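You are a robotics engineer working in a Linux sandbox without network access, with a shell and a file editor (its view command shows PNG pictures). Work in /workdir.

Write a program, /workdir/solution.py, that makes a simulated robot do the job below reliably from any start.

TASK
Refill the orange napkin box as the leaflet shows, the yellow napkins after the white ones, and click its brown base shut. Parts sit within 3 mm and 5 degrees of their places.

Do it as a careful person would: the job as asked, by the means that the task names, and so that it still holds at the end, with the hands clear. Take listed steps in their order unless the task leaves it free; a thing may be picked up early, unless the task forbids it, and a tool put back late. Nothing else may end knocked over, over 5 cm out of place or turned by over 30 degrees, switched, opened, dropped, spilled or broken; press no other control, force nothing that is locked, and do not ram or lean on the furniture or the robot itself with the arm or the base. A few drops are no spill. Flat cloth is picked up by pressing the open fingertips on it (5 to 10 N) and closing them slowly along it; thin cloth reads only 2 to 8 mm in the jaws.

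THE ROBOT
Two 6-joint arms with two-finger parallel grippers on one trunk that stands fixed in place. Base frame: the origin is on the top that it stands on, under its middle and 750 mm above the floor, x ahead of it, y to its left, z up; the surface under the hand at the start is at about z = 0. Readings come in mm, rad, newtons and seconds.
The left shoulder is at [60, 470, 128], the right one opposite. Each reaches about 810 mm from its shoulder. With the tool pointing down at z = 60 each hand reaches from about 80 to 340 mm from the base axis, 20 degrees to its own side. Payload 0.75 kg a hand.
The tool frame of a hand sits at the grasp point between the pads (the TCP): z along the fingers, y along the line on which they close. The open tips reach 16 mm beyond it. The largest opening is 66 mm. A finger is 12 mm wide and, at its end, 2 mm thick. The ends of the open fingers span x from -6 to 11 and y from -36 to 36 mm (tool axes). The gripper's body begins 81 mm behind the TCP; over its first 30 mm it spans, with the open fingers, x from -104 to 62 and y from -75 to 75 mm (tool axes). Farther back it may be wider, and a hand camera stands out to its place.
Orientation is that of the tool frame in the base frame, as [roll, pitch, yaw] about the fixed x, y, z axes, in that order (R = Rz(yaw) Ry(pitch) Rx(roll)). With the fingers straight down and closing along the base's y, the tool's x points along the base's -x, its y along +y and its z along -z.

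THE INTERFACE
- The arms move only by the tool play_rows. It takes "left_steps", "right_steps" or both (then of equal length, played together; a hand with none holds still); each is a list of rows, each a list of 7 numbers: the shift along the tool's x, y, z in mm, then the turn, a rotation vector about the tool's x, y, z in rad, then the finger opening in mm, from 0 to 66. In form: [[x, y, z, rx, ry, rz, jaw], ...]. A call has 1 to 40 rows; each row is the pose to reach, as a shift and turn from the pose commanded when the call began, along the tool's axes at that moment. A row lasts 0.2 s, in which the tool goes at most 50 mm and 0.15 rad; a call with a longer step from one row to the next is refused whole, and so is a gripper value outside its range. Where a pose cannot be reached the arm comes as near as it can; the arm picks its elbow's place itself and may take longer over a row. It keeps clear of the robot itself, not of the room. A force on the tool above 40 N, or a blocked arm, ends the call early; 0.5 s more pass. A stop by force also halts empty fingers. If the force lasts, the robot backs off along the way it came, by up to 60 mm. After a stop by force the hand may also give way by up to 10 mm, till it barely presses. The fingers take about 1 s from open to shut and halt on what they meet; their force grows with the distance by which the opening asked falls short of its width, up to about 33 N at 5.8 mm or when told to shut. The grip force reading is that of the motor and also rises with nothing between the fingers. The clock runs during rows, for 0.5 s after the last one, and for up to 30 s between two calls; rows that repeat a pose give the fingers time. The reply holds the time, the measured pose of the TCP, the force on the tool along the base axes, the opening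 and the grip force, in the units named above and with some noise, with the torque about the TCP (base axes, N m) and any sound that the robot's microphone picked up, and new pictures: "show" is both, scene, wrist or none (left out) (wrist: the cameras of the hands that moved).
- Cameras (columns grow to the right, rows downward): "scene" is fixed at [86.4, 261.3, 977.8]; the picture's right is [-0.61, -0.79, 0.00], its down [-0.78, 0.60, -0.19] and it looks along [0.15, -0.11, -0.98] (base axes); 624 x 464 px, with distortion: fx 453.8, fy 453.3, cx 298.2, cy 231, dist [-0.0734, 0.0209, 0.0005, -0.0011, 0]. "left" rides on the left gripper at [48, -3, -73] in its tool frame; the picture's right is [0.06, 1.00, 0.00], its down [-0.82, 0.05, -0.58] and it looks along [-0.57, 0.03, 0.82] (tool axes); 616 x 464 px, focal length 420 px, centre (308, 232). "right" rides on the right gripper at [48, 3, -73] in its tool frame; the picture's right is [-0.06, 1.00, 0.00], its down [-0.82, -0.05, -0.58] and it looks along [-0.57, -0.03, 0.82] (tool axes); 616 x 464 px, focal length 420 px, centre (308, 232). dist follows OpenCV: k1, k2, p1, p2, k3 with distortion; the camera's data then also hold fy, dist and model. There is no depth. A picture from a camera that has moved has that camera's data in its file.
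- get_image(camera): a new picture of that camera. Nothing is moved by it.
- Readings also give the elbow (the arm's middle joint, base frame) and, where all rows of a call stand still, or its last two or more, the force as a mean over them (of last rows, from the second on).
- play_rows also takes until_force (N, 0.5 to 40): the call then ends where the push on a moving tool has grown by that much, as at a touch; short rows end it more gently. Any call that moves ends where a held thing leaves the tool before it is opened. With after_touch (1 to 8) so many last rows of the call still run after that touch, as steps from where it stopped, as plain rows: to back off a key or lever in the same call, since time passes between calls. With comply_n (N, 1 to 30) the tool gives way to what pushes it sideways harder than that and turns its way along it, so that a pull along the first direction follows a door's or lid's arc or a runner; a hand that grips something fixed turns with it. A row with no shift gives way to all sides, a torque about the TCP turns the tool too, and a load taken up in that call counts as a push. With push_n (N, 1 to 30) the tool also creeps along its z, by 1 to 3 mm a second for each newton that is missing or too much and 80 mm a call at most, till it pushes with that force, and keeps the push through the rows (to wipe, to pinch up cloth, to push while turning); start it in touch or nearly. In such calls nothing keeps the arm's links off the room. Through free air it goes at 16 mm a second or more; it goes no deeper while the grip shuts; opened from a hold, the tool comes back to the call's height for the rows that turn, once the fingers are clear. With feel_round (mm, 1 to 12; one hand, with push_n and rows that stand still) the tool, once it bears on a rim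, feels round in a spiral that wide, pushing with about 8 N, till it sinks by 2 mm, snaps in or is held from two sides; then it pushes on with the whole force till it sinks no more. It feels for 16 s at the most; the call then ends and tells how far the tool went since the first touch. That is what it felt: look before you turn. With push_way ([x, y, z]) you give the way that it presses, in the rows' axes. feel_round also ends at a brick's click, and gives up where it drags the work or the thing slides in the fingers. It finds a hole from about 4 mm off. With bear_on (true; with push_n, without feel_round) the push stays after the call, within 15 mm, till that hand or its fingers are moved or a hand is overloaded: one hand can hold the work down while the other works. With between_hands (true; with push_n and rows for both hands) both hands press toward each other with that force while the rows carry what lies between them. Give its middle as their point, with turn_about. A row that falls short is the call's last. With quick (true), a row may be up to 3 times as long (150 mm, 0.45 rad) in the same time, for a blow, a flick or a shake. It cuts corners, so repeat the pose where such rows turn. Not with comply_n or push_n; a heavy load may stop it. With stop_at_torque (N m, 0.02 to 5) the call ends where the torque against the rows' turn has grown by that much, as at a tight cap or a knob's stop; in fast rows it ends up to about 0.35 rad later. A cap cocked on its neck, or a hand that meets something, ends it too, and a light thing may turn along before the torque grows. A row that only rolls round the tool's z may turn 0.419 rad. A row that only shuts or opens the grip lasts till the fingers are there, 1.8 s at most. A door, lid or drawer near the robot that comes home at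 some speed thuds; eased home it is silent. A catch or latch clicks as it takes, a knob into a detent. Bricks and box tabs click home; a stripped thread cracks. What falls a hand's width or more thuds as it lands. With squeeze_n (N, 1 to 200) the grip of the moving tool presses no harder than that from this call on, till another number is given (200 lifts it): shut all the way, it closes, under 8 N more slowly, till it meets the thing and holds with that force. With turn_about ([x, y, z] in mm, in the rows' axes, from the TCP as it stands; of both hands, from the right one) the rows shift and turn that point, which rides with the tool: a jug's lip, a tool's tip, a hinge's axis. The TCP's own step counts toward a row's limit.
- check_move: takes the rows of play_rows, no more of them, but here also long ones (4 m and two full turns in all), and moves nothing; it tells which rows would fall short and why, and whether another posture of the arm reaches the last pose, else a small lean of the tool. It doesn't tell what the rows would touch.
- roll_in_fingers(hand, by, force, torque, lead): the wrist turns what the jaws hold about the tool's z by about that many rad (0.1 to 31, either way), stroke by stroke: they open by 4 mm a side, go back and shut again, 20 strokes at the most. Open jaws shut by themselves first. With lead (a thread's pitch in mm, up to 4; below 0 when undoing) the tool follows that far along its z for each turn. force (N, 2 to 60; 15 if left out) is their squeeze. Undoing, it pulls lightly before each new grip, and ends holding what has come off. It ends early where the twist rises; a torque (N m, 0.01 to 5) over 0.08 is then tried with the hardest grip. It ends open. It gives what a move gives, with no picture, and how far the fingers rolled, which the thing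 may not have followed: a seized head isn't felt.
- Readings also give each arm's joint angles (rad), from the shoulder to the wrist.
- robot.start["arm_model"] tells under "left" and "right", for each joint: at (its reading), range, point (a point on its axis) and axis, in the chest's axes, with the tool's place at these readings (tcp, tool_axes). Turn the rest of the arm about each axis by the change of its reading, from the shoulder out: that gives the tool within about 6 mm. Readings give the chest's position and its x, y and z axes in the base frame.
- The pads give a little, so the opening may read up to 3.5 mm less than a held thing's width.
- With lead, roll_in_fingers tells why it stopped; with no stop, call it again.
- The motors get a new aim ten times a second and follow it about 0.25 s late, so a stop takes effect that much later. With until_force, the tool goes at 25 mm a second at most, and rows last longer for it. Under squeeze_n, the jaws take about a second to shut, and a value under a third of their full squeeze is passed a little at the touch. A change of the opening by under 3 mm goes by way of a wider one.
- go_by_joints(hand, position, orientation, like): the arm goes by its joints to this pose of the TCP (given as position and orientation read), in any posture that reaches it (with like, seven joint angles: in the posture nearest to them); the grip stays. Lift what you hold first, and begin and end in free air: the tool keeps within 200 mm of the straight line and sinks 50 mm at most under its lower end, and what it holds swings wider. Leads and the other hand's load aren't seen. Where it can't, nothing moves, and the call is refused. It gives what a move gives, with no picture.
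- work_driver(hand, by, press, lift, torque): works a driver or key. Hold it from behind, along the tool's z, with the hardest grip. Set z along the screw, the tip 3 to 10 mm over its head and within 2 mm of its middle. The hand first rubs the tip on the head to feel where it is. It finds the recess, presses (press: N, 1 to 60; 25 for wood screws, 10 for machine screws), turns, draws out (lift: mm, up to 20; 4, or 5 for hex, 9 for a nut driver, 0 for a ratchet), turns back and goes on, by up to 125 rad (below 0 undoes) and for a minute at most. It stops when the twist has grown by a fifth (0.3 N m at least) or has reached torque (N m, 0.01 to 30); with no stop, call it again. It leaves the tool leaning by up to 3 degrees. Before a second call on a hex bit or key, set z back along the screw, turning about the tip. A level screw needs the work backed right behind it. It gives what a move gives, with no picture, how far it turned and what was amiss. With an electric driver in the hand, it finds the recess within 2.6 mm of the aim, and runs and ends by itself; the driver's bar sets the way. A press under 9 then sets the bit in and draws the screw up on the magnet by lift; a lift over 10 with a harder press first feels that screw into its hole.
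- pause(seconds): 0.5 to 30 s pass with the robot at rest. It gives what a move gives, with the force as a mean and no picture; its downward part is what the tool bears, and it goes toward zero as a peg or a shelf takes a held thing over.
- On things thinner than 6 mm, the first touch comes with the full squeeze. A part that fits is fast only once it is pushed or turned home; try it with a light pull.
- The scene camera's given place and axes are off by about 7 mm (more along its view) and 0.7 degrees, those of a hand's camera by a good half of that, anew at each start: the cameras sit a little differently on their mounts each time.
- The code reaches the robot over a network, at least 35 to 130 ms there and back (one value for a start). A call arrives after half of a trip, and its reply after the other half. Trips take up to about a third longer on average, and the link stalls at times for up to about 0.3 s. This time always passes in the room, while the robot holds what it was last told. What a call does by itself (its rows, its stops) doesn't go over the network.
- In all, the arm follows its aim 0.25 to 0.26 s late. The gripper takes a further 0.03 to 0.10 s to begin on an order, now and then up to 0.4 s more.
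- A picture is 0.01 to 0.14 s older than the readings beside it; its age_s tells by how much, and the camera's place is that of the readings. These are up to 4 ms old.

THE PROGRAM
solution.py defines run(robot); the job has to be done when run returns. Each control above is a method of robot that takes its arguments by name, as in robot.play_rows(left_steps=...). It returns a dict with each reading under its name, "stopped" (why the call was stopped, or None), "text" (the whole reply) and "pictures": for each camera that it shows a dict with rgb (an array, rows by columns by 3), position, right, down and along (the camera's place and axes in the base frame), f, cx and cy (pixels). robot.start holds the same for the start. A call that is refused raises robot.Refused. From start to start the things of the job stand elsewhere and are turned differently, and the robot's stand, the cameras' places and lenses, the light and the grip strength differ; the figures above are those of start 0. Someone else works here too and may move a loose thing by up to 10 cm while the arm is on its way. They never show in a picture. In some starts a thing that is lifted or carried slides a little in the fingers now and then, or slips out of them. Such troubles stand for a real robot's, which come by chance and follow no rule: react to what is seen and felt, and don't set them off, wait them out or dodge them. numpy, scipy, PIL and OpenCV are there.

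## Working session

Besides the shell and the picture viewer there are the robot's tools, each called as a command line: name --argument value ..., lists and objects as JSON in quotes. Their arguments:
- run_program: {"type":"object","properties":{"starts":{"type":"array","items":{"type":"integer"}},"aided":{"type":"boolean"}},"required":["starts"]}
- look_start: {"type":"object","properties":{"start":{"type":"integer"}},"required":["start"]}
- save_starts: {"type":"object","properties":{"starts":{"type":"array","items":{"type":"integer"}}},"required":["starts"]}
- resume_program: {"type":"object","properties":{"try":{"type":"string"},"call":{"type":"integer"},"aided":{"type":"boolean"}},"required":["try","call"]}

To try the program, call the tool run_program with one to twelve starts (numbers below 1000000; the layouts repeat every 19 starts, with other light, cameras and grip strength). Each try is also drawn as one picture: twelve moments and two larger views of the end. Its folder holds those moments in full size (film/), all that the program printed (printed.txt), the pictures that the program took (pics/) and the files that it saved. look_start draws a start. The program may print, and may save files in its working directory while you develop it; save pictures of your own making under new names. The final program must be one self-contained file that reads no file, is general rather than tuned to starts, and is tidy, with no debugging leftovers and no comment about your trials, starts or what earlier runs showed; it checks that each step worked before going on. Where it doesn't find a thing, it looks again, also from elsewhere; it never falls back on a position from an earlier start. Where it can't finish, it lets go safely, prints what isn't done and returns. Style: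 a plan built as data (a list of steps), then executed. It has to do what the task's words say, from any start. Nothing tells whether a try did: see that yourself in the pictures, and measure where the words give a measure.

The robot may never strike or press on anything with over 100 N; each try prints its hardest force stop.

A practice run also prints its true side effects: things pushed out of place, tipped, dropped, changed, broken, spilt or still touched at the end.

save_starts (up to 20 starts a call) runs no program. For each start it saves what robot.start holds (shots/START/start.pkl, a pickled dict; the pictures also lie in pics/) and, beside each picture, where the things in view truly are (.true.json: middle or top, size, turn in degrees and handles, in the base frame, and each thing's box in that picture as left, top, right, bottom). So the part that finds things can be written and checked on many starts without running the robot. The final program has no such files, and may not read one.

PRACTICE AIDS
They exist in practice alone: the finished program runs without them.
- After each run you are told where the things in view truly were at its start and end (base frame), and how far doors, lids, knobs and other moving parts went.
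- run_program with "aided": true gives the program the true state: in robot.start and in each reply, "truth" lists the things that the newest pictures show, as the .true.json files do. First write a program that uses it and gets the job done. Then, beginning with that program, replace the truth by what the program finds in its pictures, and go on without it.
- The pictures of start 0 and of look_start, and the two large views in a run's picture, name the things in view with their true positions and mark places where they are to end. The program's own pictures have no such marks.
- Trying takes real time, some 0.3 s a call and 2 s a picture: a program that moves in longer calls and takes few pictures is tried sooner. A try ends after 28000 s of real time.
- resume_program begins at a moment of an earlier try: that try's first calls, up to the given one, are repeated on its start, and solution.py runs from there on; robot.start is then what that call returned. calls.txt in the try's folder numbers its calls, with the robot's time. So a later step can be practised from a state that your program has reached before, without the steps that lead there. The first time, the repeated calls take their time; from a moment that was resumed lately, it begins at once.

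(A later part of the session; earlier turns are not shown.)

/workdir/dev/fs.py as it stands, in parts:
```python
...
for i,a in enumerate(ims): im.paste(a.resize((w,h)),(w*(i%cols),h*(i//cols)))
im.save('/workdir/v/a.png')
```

run_program --starts '[300,301,302,303,304,305,306,307,308,309,310,311]'

```text
start 300: the program ran to its end; ended at 397 s after 211 calls; force stops 0; side effects: none; picture: runs/025_start300/film.png
truly, at the start (base frame, mm): orange napkin box middle [254.0, -29.0, 30.0], turned -100.0 degrees; white napkin wad middle [325.0, 481.0, 61.0], turned -93.0 degrees; white napkin wad middle [323.0, 433.0, 61.0], turned -93.0 degrees; yellow napkin wad middle [321.0, 385.0, 61.0], turned -93.0 degrees; lifter plate middle [337.0, 293.0, 15.0], turned -66.0 degrees; brown snap base middle [313.0, 150.0, 36.0], turned -92.0 degrees; open paper napkin middle [340.0, -480.0, 1.0], its own corners [[243.0, -368.0, 0.0], [228.0, -577.0, 0.0], [437.0, -592.0, 0.0], [452.0, -383.0, 0.0]], 100% lying open; spray bottle middle [590.0, -560.0, 135.0], turned 110.0 degrees; sponge middle [560.0, -410.0, 16.0]; standing paper napkin middle [349.0, -240.0, 90.0], its own corners [[348.0, -208.0, 40.0], [353.0, -272.0, 40.0], [355.0, -282.0, 138.0], [342.0, -198.0, 138.0]], 8% lying open; full napkin box middle [350.0, -240.0, 35.0], turned -82.0 degrees; boxed napkin stack middle [350.0, -240.0, 22.0]; napkin box base middle [495.0, 433.0, 7.0], turned -86.0 degrees; refill board middle [318.0, 291.0, 19.0], turned -92.0 degrees; pepper shaker middle [580.0, -270.0, 44.0], turned -90.0 degrees; salt shaker middle [570.0, -200.0, 44.0], turned -90.0 degrees
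truly, at the end (base frame, mm): orange napkin box middle [257.0, -28.0, 30.0], turned -99.0 degrees; lifter plate middle [257.0, -27.0, 51.0], turned -100.0 degrees; brown snap base middle [257.0, -28.0, 58.0], turned -99.0 degrees; standing paper napkin middle [349.0, -240.0, 90.0], its own corners [[348.0, -208.0, 40.0], [353.0, -272.0, 40.0], [355.0, -282.0, 138.0], [342.0, -198.0, 138.0]], 8% lying open; open paper napkin middle [340.0, -480.0, 1.0], its own corners [[243.0, -368.0, 0.0], [228.0, -577.0, 0.0], [437.0, -592.0, 0.0], [452.0, -383.0, 0.0]], 100% lying open; refill board middle [318.0, 291.0, 19.0], turned -92.0 degrees; full napkin box middle [350.0, -240.0, 35.0], turned -82.0 degrees; full napkin box base middle [350.0, -240.0, 7.0], turned -82.0 degrees; napkin box base middle [495.0, 433.0, 7.0], turned -86.0 degrees; napkin wrapper middle [288.0, 738.0, 19.0]; napkin stack middle [285.0, 746.0, 17.0]; sponge middle [560.0, -410.0, 16.0]; spray bottle middle [590.0, -560.0, 135.0], turned 110.0 degrees; pepper shaker middle [580.0, -270.0, 44.0], turned -90.0 degrees
The box is refilled and its base is shut.

start 301: the program ran to its end; ended at 191 s after 132 calls; force stops 0; side effects: none; picture: runs/025_start301/film.png
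truly, at the start (base frame, mm): orange napkin box middle [334.0, -40.0, 30.0], turned -82.0 degrees; white napkin wad middle [325.0, 484.0, 61.0], turned -92.0 degrees; white napkin wad middle [322.0, 436.0, 61.0], turned -92.0 degrees; yellow napkin wad middle [319.0, 388.0, 61.0], turned -92.0 degrees; lifter plate middle [275.0, 283.0, 15.0], turned -80.0 degrees; brown snap base middle [303.0, 153.0, 36.0], turned -94.0 degrees; standing paper napkin middle [349.0, -240.0, 90.0], its own corners [[348.0, -208.0, 40.0], [353.0, -272.0, 40.0], [355.0, -282.0, 138.0], [342.0, -198.0, 138.0]], 8% lying open; napkin box leaflet middle [550.0, 64.0, 133.0], turned -98.0 degrees; full napkin box middle [350.0, -240.0, 35.0], turned -82.0 degrees; napkin box base middle [474.0, 459.0, 7.0], turned -87.0 degrees; full napkin box base middle [350.0, -240.0, 7.0], turned -82.0 degrees; refill board middle [312.0, 295.0, 19.0], turned -94.0 degrees; salt shaker middle [570.0, -200.0, 44.0], turned -90.0 degrees; napkin wrapper middle [288.0, 738.0, 19.0]; napkin stack middle [285.0, 746.0, 17.0]; napkin box middle [632.0, 443.0, 30.0], turned -94.0 degrees
truly, at the end (base frame, mm): orange napkin box middle [333.0, -40.0, 30.0], turned -82.0 degrees; white napkin wad middle [333.0, -37.0, 9.0], turned -82.0 degrees; white napkin wad middle [332.0, -139.0, 37.0], turned -82.0 degrees; yellow napkin wad middle [319.0, 388.0, 61.0], turned -94.0 degrees; lifter plate middle [275.0, 283.0, 15.0], turned -80.0 degrees; brown snap base middle [303.0, 153.0, 36.0], turned -94.0 degrees; standing paper napkin middle [350.0, -241.0, 90.0], its own corners [[348.0, -209.0, 40.0], [353.0, -273.0, 40.0], [356.0, -283.0, 138.0], [343.0, -199.0, 138.0]], 7% lying open; full napkin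 box middle [350.0, -241.0, 35.0], turned -83.0 degrees; boxed napkin stack middle [350.0, -241.0, 22.0]; full napkin box base middle [350.0, -241.0, 7.0], turned -83.0 degrees; refill board middle [312.0, 295.0, 19.0], turned -94.0 degrees; salt shaker middle [570.0, -200.0, 44.0], turned -90.0 degrees; pepper shaker middle [580.0, -270.0, 44.0], turned -90.0 degrees; napkin box base middle [474.0, 459.0, 7.0], turned -87.0 degrees; open paper napkin middle [340.0, -480.0, 1.0], its own corners [[243.0, -368.0, 0.0], [228.0, -577.0, 0.0], [437.0, -592.0, 0.0], [452.0, -383.0, 0.0]], 100% lying open; napkin box leaflet middle [550.0, 64.0, 133.0], turned -98.0 degrees
lay the first white wad in the box: the left arm was stopped: stopped (left hand): the held thing left the tool; the commanded pose is now the measured one
lay the second white wad in the box: no white wad stands in the rack
lay the second white wad in the box: no white wad stands in the rack
lay the second white wad in the box: no white wad stands in the rack
lay the second white wad in the box: the white wad is no longer where it was
Not done: lay the second white wad in the box; lay the yellow wad in the box; lay the lifter plate on the wads; set the brown base on the box; click the base shut; move the hands clear

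start 302: the program ran to its end; ended at 460 s after 248 calls; force stops 0; side effects: none; picture: runs/025_start302/film.png
truly, at the start (base frame, mm): orange napkin box middle [224.0, -131.0, 30.0], turned 79.0 degrees; white napkin wad middle [285.0, 410.0, 61.0], turned -93.0 degrees; white napkin wad middle [283.0, 362.0, 61.0], turned -93.0 degrees; yellow napkin wad middle [281.0, 314.0, 61.0], turned -93.0 degrees; lifter plate middle [278.0, 199.0, 15.0], turned -108.0 degrees; brown snap base middle [270.0, 78.0, 36.0], turned -93.0 degrees; napkin box base middle [443.0, 370.0, 7.0], turned -87.0 degrees; napkin box leaflet middle [503.0, 24.0, 133.0], turned -90.0 degrees; refill board middle [277.0, 220.0, 19.0], turned -93.0 degrees; napkin box middle [601.0, 353.0, 30.0], turned -94.0 degrees; standing paper napkin middle [299.0, -290.0, 90.0], its own corners [[298.0, -258.0, 40.0], [303.0, -322.0, 40.0], [305.0, -332.0, 138.0], [292.0, -248.0, 138.0]], 8% lying open; full napkin box middle [300.0, -290.0, 35.0], turned -82.0 degrees; full napkin box base middle [300.0, -290.0, 7.0], turned -82.0 degrees; salt shaker middle [520.0, -250.0, 44.0], turned -90.0 degrees; pepper shaker middle [530.0, -320.0, 44.0], turned -90.0 degrees
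truly, at the end (base frame, mm): orange napkin box middle [224.0, -132.0, 30.0], turned 81.0 degrees; lifter plate middle [225.0, -130.0, 51.0], turned -100.0 degrees; brown snap base middle [224.0, -132.0, 58.0], turned -99.0 degrees; standing paper napkin middle [299.0, -290.0, 90.0], its own corners [[298.0, -258.0, 40.0], [303.0, -322.0, 40.0], [305.0, -332.0, 138.0], [292.0, -248.0, 138.0]], 8% lying open; full napkin box middle [300.0, -290.0, 35.0], turned -82.0 degrees; boxed napkin stack middle [300.0, -290.0, 22.0]; open paper napkin middle [290.0, -530.0, 1.0], its own corners [[193.0, -418.0, 0.0], [178.0, -627.0, 0.0], [387.0, -642.0, 0.0], [402.0, -433.0, 0.0]], 100% lying open; full napkin box base middle [300.0, -290.0, 7.0], turned -82.0 degrees; napkin box base middle [443.0, 370.0, 7.0], turned -87.0 degrees; refill board middle [277.0, 228.0, 19.0], turned -92.0 degrees; napkin wrapper middle [238.0, 688.0, 19.0]; napkin stack middle [235.0, 696.0, 17.0]; sponge middle [510.0, -460.0, 16.0]; pepper shaker middle [530.0, -320.0, 44.0], turned -90.0 degrees; spray bottle trigger middle [552.0, -645.0, 225.0], turned to -0.0 degrees (shut 0.0, open 20.0); spray bottle middle [540.0, -610.0, 135.0], turned 110.0 degrees
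truly, parts that move: spray bottle trigger turns from 0 (shut) to 20 (open) degrees: -0 at the start, -0 to -0 on the way, -0 at the end
The box is refilled and its base is shut.

start 303: the program ran to its end; ended at 357 s after 203 calls; force stops 0; side effects: none; picture: runs/025_start303/film.png
truly, at the start (base frame, mm): orange napkin box middle [268.0, -55.0, 30.0], turned -38.0 degrees; white napkin wad middle [327.0, 476.0, 61.0], turned -94.0 degrees; white napkin wad middle [324.0, 428.0, 61.0], turned -94.0 degrees; yellow napkin wad middle [322.0, 380.0, 61.0], turned -94.0 degrees; lifter plate middle [340.0, 259.0, 15.0], turned 68.0 degrees; brown snap base middle [310.0, 144.0, 36.0], turned -93.0 degrees; open paper napkin middle [340.0, -480.0, 1.0], its own corners [[243.0, -368.0, 0.0], [228.0, -577.0, 0.0], [437.0, -592.0, 0.0], [452.0, -383.0, 0.0]], 100% lying open; spray bottle middle [590.0, -560.0, 135.0], turned 110.0 degrees; spray bottle trigger middle [603.0, -594.0, 225.0], turned to -0.0 degrees (shut 0.0, open 20.0); sponge middle [560.0, -410.0, 16.0]; standing paper napkin middle [349.0, -240.0, 90.0], its own corners [[348.0, -208.0, 40.0], [353.0, -272.0, 40.0], [355.0, -282.0, 138.0], [342.0, -198.0, 138.0]], 8% lying open; full napkin box middle [350.0, -240.0, 35.0], turned -82.0 degrees; full napkin box base middle [350.0, -240.0, 7.0], turned -82.0 degrees; pepper shaker middle [580.0, -270.0, 44.0], turned -90.0 degrees; refill board middle [317.0, 286.0, 19.0], turned -93.0 degrees; napkin box base middle [490.0, 471.0, 7.0], turned -93.0 degrees
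truly, at the end (base frame, mm): brown snap base middle [269.0, -55.0, 58.0], turned -127.0 degrees; standing paper napkin middle [349.0, -240.0, 90.0], its own corners [[348.0, -208.0, 40.0], [353.0, -272.0, 40.0], [355.0, -282.0, 138.0], [342.0, -198.0, 138.0]], 8% lying open; open paper napkin middle [340.0, -480.0, 1.0], its own corners [[243.0, -368.0, 0.0], [228.0, -577.0, 0.0], [437.0, -592.0, 0.0], [452.0, -383.0, 0.0]], 100% lying open; refill board middle [317.0, 287.0, 19.0], turned -93.0 degrees; full napkin box middle [350.0, -240.0, 35.0], turned -82.0 degrees; boxed napkin stack middle [350.0, -240.0, 22.0]; full napkin box base middle [350.0, -240.0, 7.0], turned -82.0 degrees; napkin box base middle [490.0, 471.0, 7.0], turned -93.0 degrees; napkin wrapper middle [288.0, 738.0, 19.0]; spray bottle trigger middle [603.0, -594.0, 225.0], turned to -0.0 degrees (shut 0.0, open 20.0); napkin stack middle [285.0, 746.0, 17.0]; sponge middle [560.0, -410.0, 16.0]; spray bottle middle [590.0, -560.0, 135.0], turned 110.0 degrees; pepper shaker middle [580.0, -270.0, 44.0], turned -90.0 degrees
truly, parts that move: spray bottle trigger turns from 0 (shut) to 20 (open) degrees: -0 at the start, -0 to -0 on the way, -0 at the end
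The box is refilled and its base is shut.

start 304: the program ran to its end; ended at 412 s after 235 calls; force stops 0; side effects: none; picture: runs/025_start304/film.png
truly, at the start (base frame, mm): orange napkin box middle [305.0, -72.0, 30.0], turned -120.0 degrees; white napkin wad middle [334.0, 483.0, 61.0], turned -90.0 degrees; white napkin wad middle [333.0, 435.0, 61.0], turned -90.0 degrees; yellow napkin wad middle [332.0, 388.0, 61.0], turned -90.0 degrees; lifter plate middle [297.0, 307.0, 15.0], turned -174.0 degrees; brown snap base middle [326.0, 152.0, 36.0], turned -91.0 degrees; standing paper napkin middle [349.0, -240.0, 90.0], its own corners [[348.0, -208.0, 40.0], [353.0, -272.0, 40.0], [355.0, -282.0, 138.0], [342.0, -198.0, 138.0]], 8% lying open; full napkin box middle [350.0, -240.0, 35.0], turned -82.0 degrees; refill board middle [330.0, 294.0, 19.0], turned -91.0 degrees; full napkin box base middle [350.0, -240.0, 7.0], turned -82.0 degrees; napkin box leaflet middle [581.0, 111.0, 133.0], turned -98.0 degrees; napkin box base middle [504.0, 435.0, 7.0], turned -88.0 degrees; salt shaker middle [570.0, -200.0, 44.0], turned -90.0 degrees; napkin wrapper middle [288.0, 738.0, 19.0]; pepper shaker middle [580.0, -270.0, 44.0], turned -90.0 degrees; napkin stack middle [285.0, 746.0, 17.0]
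truly, at the end (base frame, mm): orange napkin box middle [301.0, -68.0, 30.0], turned -120.0 degrees; lifter plate middle [302.0, -70.0, 51.0], turned 149.0 degrees; brown snap base middle [301.0, -68.0, 58.0], turned -120.0 degrees; standing paper napkin middle [349.0, -240.0, 90.0], its own corners [[348.0, -208.0, 40.0], [353.0, -272.0, 40.0], [355.0, -282.0, 138.0], [342.0, -198.0, 138.0]], 8% lying open; open paper napkin middle [340.0, -480.0, 1.0], its own corners [[243.0, -368.0, 0.0], [228.0, -577.0, 0.0], [437.0, -592.0, 0.0], [452.0, -383.0, 0.0]], 100% lying open; refill board middle [330.0, 274.0, 19.0], turned -91.0 degrees; full napkin box middle [350.0, -240.0, 35.0], turned -82.0 degrees; boxed napkin stack middle [350.0, -240.0, 22.0]; full napkin box base middle [350.0, -240.0, 7.0], turned -82.0 degrees; napkin box base middle [504.0, 435.0, 7.0], turned -88.0 degrees; napkin wrapper middle [288.0, 738.0, 19.0]; sponge middle [560.0, -410.0, 16.0]; spray bottle middle [590.0, -560.0, 135.0], turned 110.0 degrees; napkin stack middle [285.0, 746.0, 17.0]; pepper shaker middle [580.0, -270.0, 44.0], turned -90.0 degrees
set the brown base on the box: the fingers missed the brown base
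set the brown base on the box: lost sight of the brown base or the box
set the brown base on the box: the left arm was stopped: stopped in row 6 (left hand): the held thing left the tool; the commanded pose is now the measured one
The box is refilled and its base is shut.

start 305: the program ran to its end; ended at 354 s after 199 calls; force stops 0; side effects: none; picture: runs/025_start305/film.png
truly, at the start (base frame, mm): orange napkin box middle [273.0, -48.0, 30.0], turned -103.0 degrees; white napkin wad middle [271.0, 496.0, 61.0], turned -94.0 degrees; white napkin wad middle [269.0, 448.0, 61.0], turned -94.0 degrees; yellow napkin wad middle [265.0, 400.0, 61.0], turned -94.0 degrees; lifter plate middle [290.0, 279.0, 15.0], turned 156.0 degrees; brown snap base middle [252.0, 165.0, 36.0], turned -93.0 degrees; spray bottle middle [540.0, -560.0, 135.0], turned 110.0 degrees; sponge middle [510.0, -410.0, 16.0]; open paper napkin middle [290.0, -480.0, 1.0], its own corners [[193.0, -368.0, 0.0], [178.0, -577.0, 0.0], [387.0, -592.0, 0.0], [402.0, -383.0, 0.0]], 100% lying open; standing paper napkin middle [299.0, -240.0, 90.0], its own corners [[298.0, -208.0, 40.0], [303.0, -272.0, 40.0], [305.0, -282.0, 138.0], [292.0, -198.0, 138.0]], 8% lying open; pepper shaker middle [530.0, -270.0, 44.0], turned -90.0 degrees; full napkin box middle [300.0, -240.0, 35.0], turned -82.0 degrees; boxed napkin stack middle [300.0, -240.0, 22.0]; full napkin box base middle [300.0, -240.0, 7.0], turned -82.0 degrees; refill board middle [260.0, 306.0, 19.0], turned -93.0 degrees; salt shaker middle [520.0, -200.0, 44.0], turned -90.0 degrees
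truly, at the end (base frame, mm): orange napkin box middle [275.0, -46.0, 30.0], turned -102.0 degrees; lifter plate middle [275.0, -47.0, 51.0], turned 168.0 degrees; brown snap base middle [275.0, -46.0, 58.0], turned -102.0 degrees; standing paper napkin middle [299.0, -240.0, 90.0], its own corners [[298.0, -208.0, 40.0], [303.0, -272.0, 40.0], [305.0, -282.0, 138.0], [292.0, -198.0, 138.0]], 8% lying open; open paper napkin middle [290.0, -480.0, 1.0], its own corners [[193.0, -368.0, 0.0], [178.0, -577.0, 0.0], [387.0, -592.0, 0.0], [402.0, -383.0, 0.0]], 100% lying open; refill board middle [260.0, 306.0, 19.0], turned -93.0 degrees; full napkin box middle [300.0, -240.0, 35.0], turned -82.0 degrees; boxed napkin stack middle [300.0, -240.0, 22.0]; napkin box base middle [442.0, 490.0, 7.0], turned -98.0 degrees; full napkin box base middle [300.0, -240.0, 7.0], turned -82.0 degrees; spray bottle trigger middle [553.0, -594.0, 225.0], turned to -0.0 degrees (shut 0.0, open 20.0); spray bottle middle [540.0, -560.0, 135.0], turned 110.0 degrees; sponge middle [510.0, -410.0, 16.0]; napkin wrapper middle [238.0, 738.0, 19.0]; napkin stack middle [235.0, 746.0, 17.0]; pepper shaker middle [530.0, -270.0, 44.0], turned -90.0 degrees
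truly, parts that move: spray bottle trigger turns from 0 (shut) to 20 (open) degrees: -0 at the start, -0 to -0 on the way, -0 at the end
The box is refilled and its base is shut.

start 306: the program ran to its end; ended at 378 s after 200 calls; force stops 0; side effects: none; picture: runs/025_start306/film.png
truly, at the start (base frame, mm): orange napkin box middle [208.0, -71.0, 30.0], turned -144.0 degrees; white napkin wad middle [261.0, 454.0, 61.0], turned -89.0 degrees; white napkin wad middle [260.0, 407.0, 61.0], turned -89.0 degrees; yellow napkin wad middle [260.0, 359.0, 61.0], turned -89.0 degrees; lifter plate middle [240.0, 270.0, 15.0], turned -68.0 degrees; brown snap base middle [260.0, 123.0, 36.0], turned -90.0 degrees; spray bottle trigger middle [553.0, -594.0, 225.0], turned to -0.0 degrees (shut 0.0, open 20.0); spray bottle middle [540.0, -560.0, 135.0], turned 110.0 degrees; sponge middle [510.0, -410.0, 16.0]; open paper napkin middle [290.0, -480.0, 1.0], its own corners [[193.0, -368.0, 0.0], [178.0, -577.0, 0.0], [387.0, -592.0, 0.0], [402.0, -383.0, 0.0]], 100% lying open; refill board middle [260.0, 265.0, 19.0], turned -90.0 degrees; napkin box base middle [431.0, 471.0, 7.0], turned -95.0 degrees; standing paper napkin middle [299.0, -240.0, 90.0], its own corners [[298.0, -208.0, 40.0], [303.0, -272.0, 40.0], [305.0, -282.0, 138.0], [292.0, -198.0, 138.0]], 8% lying open; pepper shaker middle [530.0, -270.0, 44.0], turned -90.0 degrees; full napkin box middle [300.0, -240.0, 35.0], turned -82.0 degrees; boxed napkin stack middle [300.0, -240.0, 22.0]
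truly, at the end (base frame, mm): orange napkin box middle [207.0, -73.0, 30.0], turned -143.0 degrees; lifter plate middle [208.0, -74.0, 51.0], turned -143.0 degrees; brown snap base middle [207.0, -73.0, 58.0], turned -143.0 degrees; standing paper napkin middle [299.0, -240.0, 90.0], its own corners [[298.0, -208.0, 40.0], [303.0, -272.0, 40.0], [305.0, -282.0, 138.0], [292.0, -198.0, 138.0]], 8% lying open; open paper napkin middle [290.0, -480.0, 1.0], its own corners [[193.0, -368.0, 0.0], [178.0, -577.0, 0.0], [387.0, -592.0, 0.0], [402.0, -383.0, 0.0]], 100% lying open; full napkin box middle [300.0, -240.0, 35.0], turned -82.0 degrees; refill board middle [260.0, 265.0, 19.0], turned -90.0 degrees; boxed napkin stack middle [300.0, -240.0, 22.0]; napkin box base middle [431.0, 471.0, 7.0], turned -95.0 degrees; full napkin box base middle [300.0, -240.0, 7.0], turned -82.0 degrees; spray bottle trigger middle [553.0, -594.0, 225.0], turned to -0.0 degrees (shut 0.0, open 20.0); sponge middle [510.0, -410.0, 16.0]; spray bottle middle [540.0, -560.0, 135.0], turned 110.0 degrees; napkin wrapper middle [238.0, 738.0, 19.0]; napkin stack middle [235.0, 746.0, 17.0]; pepper shaker middle [530.0, -270.0, 44.0], turned -90.0 degrees
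truly, parts that move: spray bottle trigger turns from 0 (shut) to 20 (open) degrees: -0 at the start, -0 to -0 on the way, -0 at the end
The box is refilled and its base is shut.

start 307: the program ran to its end; ended at 356 s after 199 calls; force stops 0; side effects: none; picture: runs/025_start307/film.png
truly, at the start (base frame, mm): orange napkin box middle [221.0, -128.0, 30.0], turned -151.0 degrees; white napkin wad middle [310.0, 405.0, 61.0], turned -90.0 degrees; white napkin wad middle [310.0, 357.0, 61.0], turned -90.0 degrees; yellow napkin wad middle [310.0, 309.0, 61.0], turned -90.0 degrees; lifter plate middle [305.0, 192.0, 15.0], turned -179.0 degrees; brown snap base middle [310.0, 73.0, 36.0], turned -90.0 degrees; refill board middle [310.0, 215.0, 19.0], turned -90.0 degrees; napkin box leaflet middle [534.0, 53.0, 133.0], turned -92.0 degrees; standing paper napkin middle [349.0, -290.0, 90.0], its own corners [[348.0, -258.0, 40.0], [353.0, -322.0, 40.0], [355.0, -332.0, 138.0], [342.0, -248.0, 138.0]], 8% lying open; napkin box base middle [484.0, 462.0, 7.0], turned -103.0 degrees; full napkin box middle [350.0, -290.0, 35.0], turned -82.0 degrees; boxed napkin stack middle [350.0, -290.0, 22.0]; full napkin box base middle [350.0, -290.0, 7.0], turned -82.0 degrees; napkin box middle [632.0, 404.0, 30.0], turned -109.0 degrees; salt shaker middle [570.0, -250.0, 44.0], turned -90.0 degrees
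truly, at the end (base frame, mm): orange napkin box middle [223.0, -129.0, 30.0], turned -150.0 degrees; lifter plate middle [223.0, -128.0, 51.0], turned 120.0 degrees; brown snap base middle [223.0, -129.0, 58.0], turned -60.0 degrees; standing paper napkin middle [349.0, -290.0, 90.0], its own corners [[348.0, -258.0, 40.0], [353.0, -322.0, 40.0], [355.0, -332.0, 138.0], [342.0, -248.0, 138.0]], 8% lying open; full napkin box middle [350.0, -290.0, 35.0], turned -82.0 degrees; open paper napkin middle [340.0, -530.0, 1.0], its own corners [[243.0, -418.0, 0.0], [228.0, -627.0, 0.0], [437.0, -642.0, 0.0], [452.0, -433.0, 0.0]], 100% lying open; boxed napkin stack middle [350.0, -290.0, 22.0]; full napkin box base middle [350.0, -290.0, 7.0], turned -82.0 degrees; refill board middle [310.0, 215.0, 19.0], turned -90.0 degrees; napkin box base middle [484.0, 462.0, 7.0], turned -103.0 degrees; napkin wrapper middle [288.0, 688.0, 19.0]; napkin stack middle [285.0, 696.0, 17.0]; sponge middle [560.0, -460.0, 16.0]; pepper shaker middle [580.0, -320.0, 44.0], turned -90.0 degrees; spray bottle middle [590.0, -610.0, 135.0], turned 110.0 degrees; salt shaker middle [570.0, -250.0, 44.0], turned -90.0 degrees
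The box is refilled and its base is shut.

start 308: the program ran to its end; ended at 386 s after 206 calls; force stops 0; side effects: none; picture: runs/025_start308/film.png
truly, at the start (base frame, mm): orange napkin box middle [264.0, -95.0, 30.0], turned -75.0 degrees; white napkin wad middle [249.0, 439.0, 61.0], turned -90.0 degrees; white napkin wad middle [250.0, 391.0, 61.0], turned -90.0 degrees; yellow napkin wad middle [252.0, 343.0, 61.0], turned -90.0 degrees; lifter plate middle [305.0, 248.0, 15.0], turned -47.0 degrees; brown snap base middle [261.0, 107.0, 36.0], turned -88.0 degrees; spray bottle trigger middle [553.0, -644.0, 225.0], turned to -0.0 degrees (shut 0.0, open 20.0); spray bottle middle [540.0, -610.0, 135.0], turned 110.0 degrees; standing paper napkin middle [299.0, -290.0, 90.0], its own corners [[298.0, -258.0, 40.0], [303.0, -322.0, 40.0], [305.0, -332.0, 138.0], [292.0, -248.0, 138.0]], 8% lying open; refill board middle [255.0, 249.0, 19.0], turned -88.0 degrees; sponge middle [510.0, -460.0, 16.0]; open paper napkin middle [290.0, -530.0, 1.0], its own corners [[193.0, -418.0, 0.0], [178.0, -627.0, 0.0], [387.0, -642.0, 0.0], [402.0, -433.0, 0.0]], 100% lying open; full napkin box middle [300.0, -290.0, 35.0], turned -82.0 degrees; pepper shaker middle [530.0, -320.0, 44.0], turned -90.0 degrees; full napkin box base middle [300.0, -290.0, 7.0], turned -82.0 degrees; napkin box base middle [449.0, 432.0, 7.0], turned -111.0 degrees
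truly, at the end (base frame, mm): orange napkin box middle [265.0, -96.0, 30.0], turned -75.0 degrees; lifter plate middle [266.0, -97.0, 51.0], turned -165.0 degrees; brown snap base middle [265.0, -96.0, 58.0], turned -75.0 degrees; standing paper napkin middle [299.0, -290.0, 90.0], its own corners [[298.0, -258.0, 40.0], [303.0, -322.0, 40.0], [305.0, -332.0, 138.0], [292.0, -248.0, 138.0]], 8% lying open; full napkin box middle [300.0, -290.0, 35.0], turned -82.0 degrees; boxed napkin stack middle [300.0, -290.0, 22.0]; open paper napkin middle [290.0, -530.0, 1.0], its own corners [[193.0, -418.0, 0.0], [178.0, -627.0, 0.0], [387.0, -642.0, 0.0], [402.0, -433.0, 0.0]], 100% lying open; full napkin box base middle [300.0, -290.0, 7.0], turned -82.0 degrees; refill board middle [255.0, 249.0, 19.0], turned -88.0 degrees; napkin box base middle [449.0, 432.0, 7.0], turned -111.0 degrees; napkin wrapper middle [238.0, 688.0, 19.0]; napkin stack middle [235.0, 696.0, 17.0]; sponge middle [510.0, -460.0, 16.0]; spray bottle trigger middle [553.0, -644.0, 225.0], turned to -0.0 degrees (shut 0.0, open 20.0); pepper shaker middle [530.0, -320.0, 44.0], turned -90.0 degrees; spray bottle middle [540.0, -610.0, 135.0], turned 110.0 degrees
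truly, parts that move: spray bottle trigger turns from 0 (shut) to 20 (open) degrees: -0 at the start, -0 to -0 on the way, -0 at the end
The box is refilled and its base is shut.

start 309: the program ran to its end; ended at 332 s after 189 calls; force stops 0; side effects: none; picture: runs/025_start309/film.png
truly, at the start (base frame, mm): orange napkin box middle [261.0, -56.0, 30.0], turned -142.0 degrees; white napkin wad middle [252.0, 490.0, 61.0], turned -88.0 degrees; white napkin wad middle [253.0, 443.0, 61.0], turned -89.0 degrees; yellow napkin wad middle [256.0, 395.0, 61.0], turned -88.0 degrees; lifter plate middle [288.0, 303.0, 15.0], turned -53.0 degrees; brown snap base middle [268.0, 159.0, 36.0], turned -87.0 degrees; spray bottle middle [540.0, -560.0, 135.0], turned 110.0 degrees; sponge middle [510.0, -410.0, 16.0]; open paper napkin middle [290.0, -480.0, 1.0], its own corners [[193.0, -368.0, 0.0], [178.0, -577.0, 0.0], [387.0, -592.0, 0.0], [402.0, -383.0, 0.0]], 100% lying open; standing paper napkin middle [299.0, -240.0, 90.0], its own corners [[298.0, -208.0, 40.0], [303.0, -272.0, 40.0], [305.0, -282.0, 138.0], [292.0, -198.0, 138.0]], 8% lying open; pepper shaker middle [530.0, -270.0, 44.0], turned -90.0 degrees; full napkin box middle [300.0, -240.0, 35.0], turned -82.0 degrees; boxed napkin stack middle [300.0, -240.0, 22.0]; refill board middle [261.0, 301.0, 19.0], turned -87.0 degrees; full napkin box base middle [300.0, -240.0, 7.0], turned -82.0 degrees; salt shaker middle [520.0, -200.0, 44.0], turned -90.0 degrees
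truly, at the end (base frame, mm): orange napkin box middle [263.0, -56.0, 30.0], turned -142.0 degrees; lifter plate middle [264.0, -56.0, 51.0], turned -142.0 degrees; brown snap base middle [263.0, -56.0, 58.0], turned -52.0 degrees; standing paper napkin middle [299.0, -240.0, 90.0], its own corners [[298.0, -208.0, 40.0], [303.0, -272.0, 40.0], [305.0, -282.0, 138.0], [292.0, -198.0, 138.0]], 8% lying open; open paper napkin middle [290.0, -480.0, 1.0], its own corners [[193.0, -368.0, 0.0], [178.0, -577.0, 0.0], [387.0, -592.0, 0.0], [402.0, -383.0, 0.0]], 100% lying open; refill board middle [261.0, 301.0, 19.0], turned -87.0 degrees; full napkin box middle [300.0, -240.0, 35.0], turned -82.0 degrees; boxed napkin stack middle [300.0, -240.0, 22.0]; full napkin box base middle [300.0, -240.0, 7.0], turned -82.0 degrees; napkin box base middle [452.0, 464.0, 7.0], turned -84.0 degrees; spray bottle trigger middle [553.0, -594.0, 225.0], turned to -0.0 degrees (shut 0.0, open 20.0); sponge middle [510.0, -410.0, 16.0]; spray bottle middle [540.0, -560.0, 135.0], turned 110.0 degrees; napkin wrapper middle [238.0, 738.0, 19.0]; napkin stack middle [235.0, 746.0, 17.0]; pepper shaker middle [530.0, -270.0, 44.0], turned -90.0 degrees
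truly, parts that move: spray bottle trigger turns from 0 (shut) to 20 (open) degrees: -0 at the start, -0 to -0 on the way, -0 at the end
The box is refilled and its base is shut.

start 310: the program ran to its end; ended at 359 s after 196 calls; force stops 0; side effects: none; picture: runs/025_start310/film.png
truly, at the start (base frame, mm): orange napkin box middle [270.0, -95.0, 30.0], turned 35.0 degrees; white napkin wad middle [334.0, 432.0, 61.0], turned -97.0 degrees; white napkin wad middle [329.0, 384.0, 61.0], turned -97.0 degrees; yellow napkin wad middle [324.0, 336.0, 61.0], turned -97.0 degrees; lifter plate middle [344.0, 216.0, 15.0], turned 10.0 degrees; brown snap base middle [301.0, 102.0, 36.0], turned -96.0 degrees; napkin box leaflet middle [530.0, 44.0, 133.0], turned -93.0 degrees; standing paper napkin middle [349.0, -290.0, 90.0], its own corners [[348.0, -258.0, 40.0], [353.0, -322.0, 40.0], [355.0, -332.0, 138.0], [342.0, -248.0, 138.0]], 8% lying open; refill board middle [315.0, 243.0, 19.0], turned -96.0 degrees; full napkin box middle [350.0, -290.0, 35.0], turned -82.0 degrees; full napkin box base middle [350.0, -290.0, 7.0], turned -82.0 degrees; napkin box base middle [501.0, 403.0, 7.0], turned -84.0 degrees; salt shaker middle [570.0, -250.0, 44.0], turned -90.0 degrees
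truly, at the end (base frame, mm): orange napkin box middle [272.0, -97.0, 30.0], turned 35.0 degrees; lifter plate middle [272.0, -98.0, 51.0], turned -55.0 degrees; brown snap base middle [272.0, -97.0, 58.0], turned -55.0 degrees; standing paper napkin middle [349.0, -290.0, 90.0], its own corners [[348.0, -258.0, 40.0], [353.0, -322.0, 40.0], [355.0, -332.0, 138.0], [342.0, -248.0, 138.0]], 8% lying open; full napkin box middle [350.0, -290.0, 35.0], turned -82.0 degrees; open paper napkin middle [340.0, -530.0, 1.0], its own corners [[243.0, -418.0, 0.0], [228.0, -627.0, 0.0], [437.0, -642.0, 0.0], [452.0, -433.0, 0.0]], 100% lying open; full napkin box base middle [350.0, -290.0, 7.0], turned -82.0 degrees; refill board middle [315.0, 243.0, 19.0], turned -96.0 degrees; napkin wrapper middle [288.0, 688.0, 19.0]; napkin stack middle [285.0, 696.0, 17.0]; napkin box base middle [501.0, 403.0, 7.0], turned -84.0 degrees; sponge middle [560.0, -460.0, 16.0]; spray bottle trigger middle [602.0, -645.0, 225.0], turned to -0.0 degrees (shut 0.0, open 20.0); pepper shaker middle [580.0, -320.0, 44.0], turned -90.0 degrees; spray bottle middle [590.0, -610.0, 135.0], turned 110.0 degrees; salt shaker middle [570.0, -250.0, 44.0], turned -90.0 degrees
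truly, parts that move: spray bottle trigger turns from 0 (shut) to 20 (open) degrees: -0 at the start, -0 to -0 on the way, -0 at the end
The box is refilled and its base is shut.

start 311: the program ran to its end; ended at 315 s after 182 calls; force stops 0; side effects: none; picture: runs/025_start311/film.png
truly, at the start (base frame, mm): orange napkin box middle [260.0, -104.0, 30.0], turned 80.0 degrees; white napkin wad middle [262.0, 437.0, 61.0], turned -88.0 degrees; white napkin wad middle [264.0, 389.0, 61.0], turned -89.0 degrees; yellow napkin wad middle [266.0, 341.0, 61.0], turned -89.0 degrees; lifter plate middle [293.0, 250.0, 15.0], turned -123.0 degrees; brown snap base middle [276.0, 106.0, 36.0], turned -88.0 degrees; spray bottle trigger middle [553.0, -644.0, 225.0], turned to -0.0 degrees (shut 0.0, open 20.0); spray bottle middle [540.0, -610.0, 135.0], turned 110.0 degrees; standing paper napkin middle [299.0, -290.0, 90.0], its own corners [[298.0, -258.0, 40.0], [303.0, -322.0, 40.0], [305.0, -332.0, 138.0], [292.0, -248.0, 138.0]], 8% lying open; sponge middle [510.0, -460.0, 16.0]; napkin box base middle [448.0, 342.0, 7.0], turned -82.0 degrees; refill board middle [270.0, 248.0, 19.0], turned -88.0 degrees; open paper napkin middle [290.0, -530.0, 1.0], its own corners [[193.0, -418.0, 0.0], [178.0, -627.0, 0.0], [387.0, -642.0, 0.0], [402.0, -433.0, 0.0]], 100% lying open; full napkin box middle [300.0, -290.0, 35.0], turned -82.0 degrees; pepper shaker middle [530.0, -320.0, 44.0], turned -90.0 degrees; boxed napkin stack middle [300.0, -290.0, 22.0]
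truly, at the end (base frame, mm): orange napkin box middle [262.0, -105.0, 30.0], turned 80.0 degrees; lifter plate middle [262.0, -105.0, 51.0], turned -100.0 degrees; brown snap base middle [262.0, -105.0, 58.0], turned -100.0 degrees; standing paper napkin middle [299.0, -290.0, 90.0], its own corners [[298.0, -258.0, 40.0], [303.0, -322.0, 40.0], [305.0, -332.0, 138.0], [292.0, -248.0, 138.0]], 8% lying open; full napkin box middle [300.0, -290.0, 35.0], turned -82.0 degrees; boxed napkin stack middle [300.0, -290.0, 22.0]; open paper napkin middle [290.0, -530.0, 1.0], its own corners [[193.0, -418.0, 0.0], [178.0, -627.0, 0.0], [387.0, -642.0, 0.0], [402.0, -433.0, 0.0]], 100% lying open; full napkin box base middle [300.0, -290.0, 7.0], turned -82.0 degrees; refill board middle [270.0, 248.0, 19.0], turned -88.0 degrees; napkin box base middle [448.0, 342.0, 7.0], turned -82.0 degrees; napkin wrapper middle [238.0, 688.0, 19.0]; napkin stack middle [235.0, 696.0, 17.0]; sponge middle [510.0, -460.0, 16.0]; pepper shaker middle [530.0, -320.0, 44.0], turned -90.0 degrees; spray bottle trigger middle [553.0, -644.0, 225.0], turned to -0.0 degrees (shut 0.0, open 20.0); spray bottle middle [540.0, -610.0, 135.0], turned 110.0 degrees
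truly, parts that move: spray bottle trigger turns from 0 (shut) to 20 (open) degrees: -0 at the start, -0 to -0 on the way, -0 at the end
The box is refilled and its base is shut.
```

View /workdir/runs/025_start301/film.png

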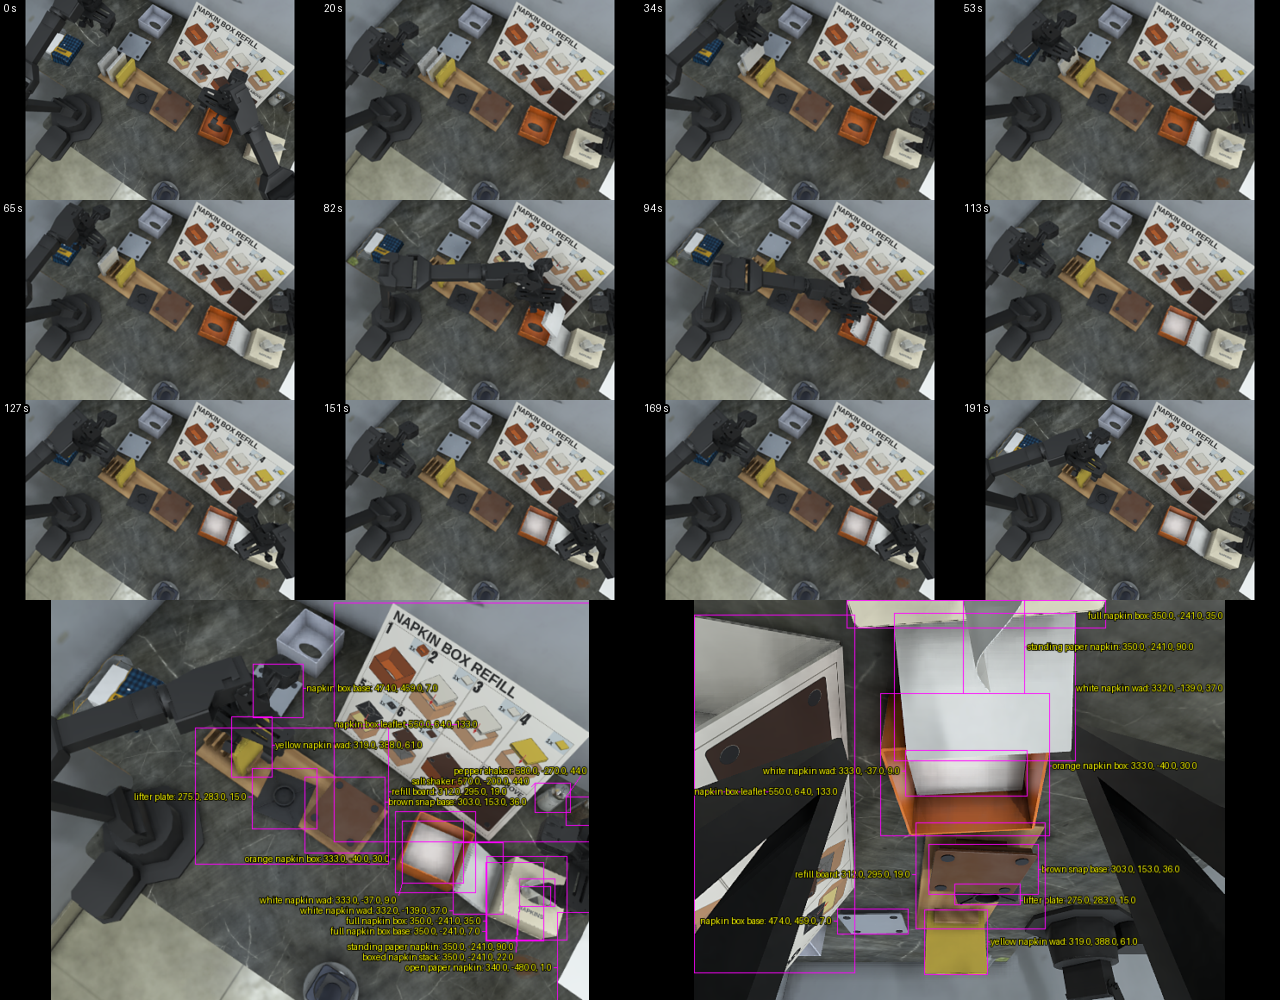

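```bash
cd /workdir; sed -n 14,60p runs/025_start301/calls.txt | tr '\n' ';'; echo; ls runs/025_start301/pics | grep png | tr '\n' ' '; cat dev/show.py
```

```text
14 20.5 s get_image;15 22.0 s go_by_joints;16 24.2 s play_rows;17 24.2 s get_image;18 27.4 s play_rows;19 29.6 s play_rows;20 31.0 s play_rows;21 34.2 s play_rows;22 36.5 s play_rows;23 38.8 s go_by_joints;24 39.6 s go_by_joints;25 40.4 s go_by_joints;26 42.4 s go_by_joints;27 44.6 s play_rows;28 46.4 s go_by_joints;29 48.6 s play_rows;30 48.7 s get_image;31 50.9 s go_by_joints;32 53.1 s play_rows;33 53.2 s get_image;34 53.5 s get_image;35 55.5 s play_rows;36 56.7 s go_by_joints;37 58.9 s play_rows;38 59.0 s get_image;39 61.0 s go_by_joints;40 63.2 s play_rows;41 63.3 s get_image;42 64.8 s go_by_joints;43 67.0 s play_rows;44 67.1 s get_image;45 70.4 s play_rows;46 72.6 s play_rows;47 74.0 s play_rows;48 77.2 s play_rows;49 79.5 s play_rows;50 80.9 s go_by_joints;51 82.3 s go_by_joints;52 84.9 s play_rows;53 85.0 s get_image;54 87.8 s play_rows;55 87.9 s get_image;56 91.3 s play_rows;57 91.4 s get_image;58 93.6 s play_rows;59 95.6 s play_rows;60 95.7 s get_image;
000_left.png 000_right.png 000_scene.png 006_right.png 009_left.png 013_left.png 017_right.png 020_left.png 037_right.png 041_right.png 042_right.png 047_left.png 050_right.png 054_left.png 066_right.png 069_right.png 071_right.png 075_right.png 081_right.png 088_left.png 091_left.png 095_left.png 103_right.png 106_left.png 110_left.png 113_left.png 121_right.png 125_left.png 128_left.png 132_left.png 140_right.png 143_left.png 146_left.png 150_left.png 153_right.png 157_left.png exec(open('/workdir/dev/rl.py').read())
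import os
want=[a.split(':') for a in sys.argv[2:]]
ims=[]
for run,call in want:
    for r in recs(run):
        if r['call']==int(call):
            T,j,v,fits,part=rrun(r)
            ims.append(crop(v,fits[:1]+fits[1:][int(os.environ.get("K",-1)):][:1],place(r["box"],T[:3,3] if T is not None else Z*62),half=int(os.environ.get("HALF",115)),scale=int(os.environ.get("SC",3)))); ims[-1]=(255*(ims[-1]/255)**.7).astype(np.uint8)
grid(ims,int(sys.argv[1]),size=1600)
```

View /workdir/runs/025_start304/film.png

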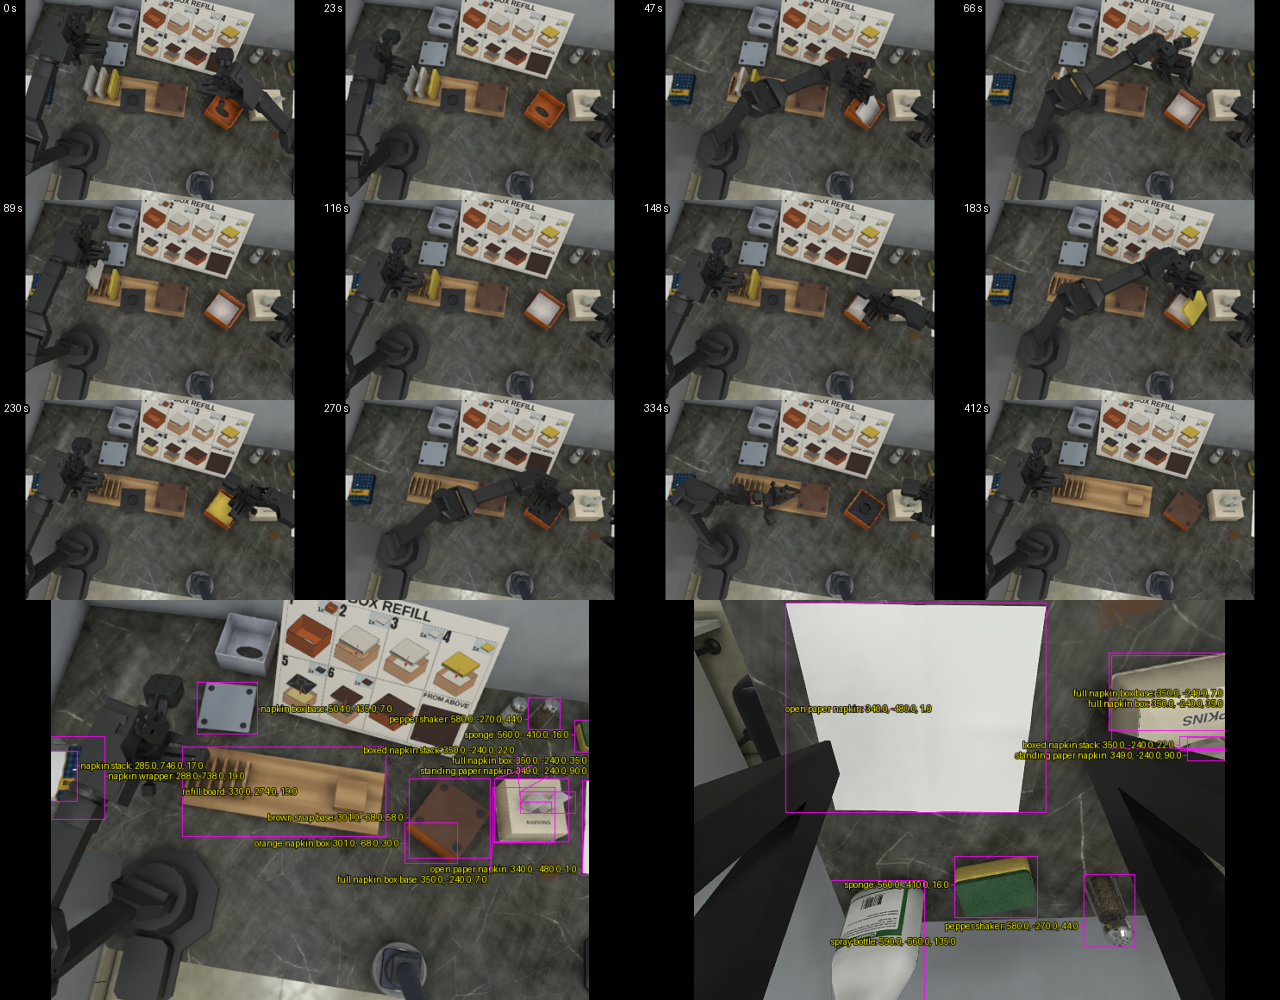

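```bash
cd /workdir && sed -n 150,240p runs/025_start304/calls.txt | sed 's/go_by_joints/J/;s/play_rows/R/;s/get_image/IMG/' | tr '\n' ';'; echo; ls runs/025_start304/pics | grep png | tail -28 | tr '\n' ' '; cat runs/025_start304/pics/$(ls runs/025_start304/pics | grep json | tail -1) | head -c 600
```

```text
150 265.7 s R;151 265.7 s IMG;152 268.5 s R;153 268.6 s IMG;154 270.0 s R;155 272.7 s R;156 275.5 s R;157 275.5 s IMG;158 276.7 s R;159 278.9 s R;160 280.6 s J;161 282.7 s R;162 282.8 s IMG;163 284.7 s J;164 286.9 s R;165 286.9 s IMG;166 289.8 s J;167 292.0 s R;168 292.1 s IMG;169 295.4 s R;170 297.3 s R;171 299.1 s R;172 300.8 s R;173 302.8 s R;174 303.6 s J;175 304.3 s J;176 307.5 s R;177 309.8 s R;178 312.3 s J;179 314.4 s R;180 315.4 s J;181 317.6 s R;182 317.6 s IMG;183 319.4 s J;184 321.6 s R;185 321.6 s IMG;186 323.6 s J;187 325.9 s R;188 325.9 s IMG;189 328.9 s J;190 331.1 s R;191 331.1 s IMG;192 334.5 s R;193 336.4 s R;194 338.0 s R;195 340.6 s R;196 342.9 s R;197 344.5 s J;198 346.7 s R;199 346.7 s IMG;200 347.8 s J;201 348.6 s J;202 350.7 s R;203 352.5 s R;204 353.3 s J;205 354.0 s J;206 356.8 s J;207 359.0 s R;208 360.3 s J;209 362.4 s R;210 362.5 s IMG;211 364.0 s J;212 366.1 s R;213 366.2 s IMG;214 366.6 s IMG;215 366.8 s IMG;216 371.1 s R;217 373.6 s R;218 376.2 s R;219 378.5 s R;220 380.1 s R;221 382.7 s R;222 386.6 s R;223 386.7 s IMG;224 390.2 s R;225 392.8 s R;226 395.3 s R;227 397.1 s R;228 398.6 s R;229 401.2 s R;230 405.0 s R;231 405.0 s IMG;232 406.1 s J;233 408.2 s R;234 410.0 s J;235 412.2 s R;
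133_right.png 135_right.png 137_right.png 141_right.png 144_right.png 150_right.png 162_right.png 166_left.png 170_right.png 173_left.png 182_right.png 184_right.png 186_right.png 191_right.png 196_left.png 200_right.png 203_left.png 219_right.png 222_left.png 225_right.png 228_left.png 237_right.png 249_right.png 252_right.png 253_right.png 254_right.png 263_right.png 272_right.png {"position": [204.9, -228.3, 267.6], "right": [-0.7542, 0.6499, 0.0934], "down": [0.5449, 0.5402, 0.6413], "along": [0.3664, 0.5346, -0.7616], "f": 420.1, "cx": 308.0, "cy": 232.0, "age_s": 0.023}
```

```bash
cd /workdir && cat > dev/pg.py <<'E'
import sys,cv2,numpy as np,glob
# pg.py cols RUN name name ...
cols=int(sys.argv[1]); run=sys.argv[2]; ims=[]
for n in sys.argv[3:]:
    f=glob.glob(f'/workdir/runs/{run}/pics/{n}_*.png')[0] if not n.startswith('f') else glob.glob(f'/workdir/runs/{run}/film/{n[1:]}_*.png')[0]
    im=cv2.imread(f); im=(255*(im/255)**.75).astype(np.uint8); im=cv2.resize(im,(616,464))
    cv2.putText(im,f.split('/')[-1],(5,20),0,.6,(0,255,0),2); ims.append(im)
while len(ims)%cols: ims.append(ims[0]*0)
g=np.vstack([np.hstack(ims[i:i+cols]) for i in range(0,len(ims),cols)])
s=min(1,1600/g.shape[1]); cv2.imwrite('/workdir/v/a.png',cv2.resize(g,None,fx=s,fy=s,interpolation=cv2.INTER_AREA))
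E
python3 dev/pg.py 3 025_start304 196 200 203 219 222 225 228 237 249 252 253 254
```

```text
(no output)
```

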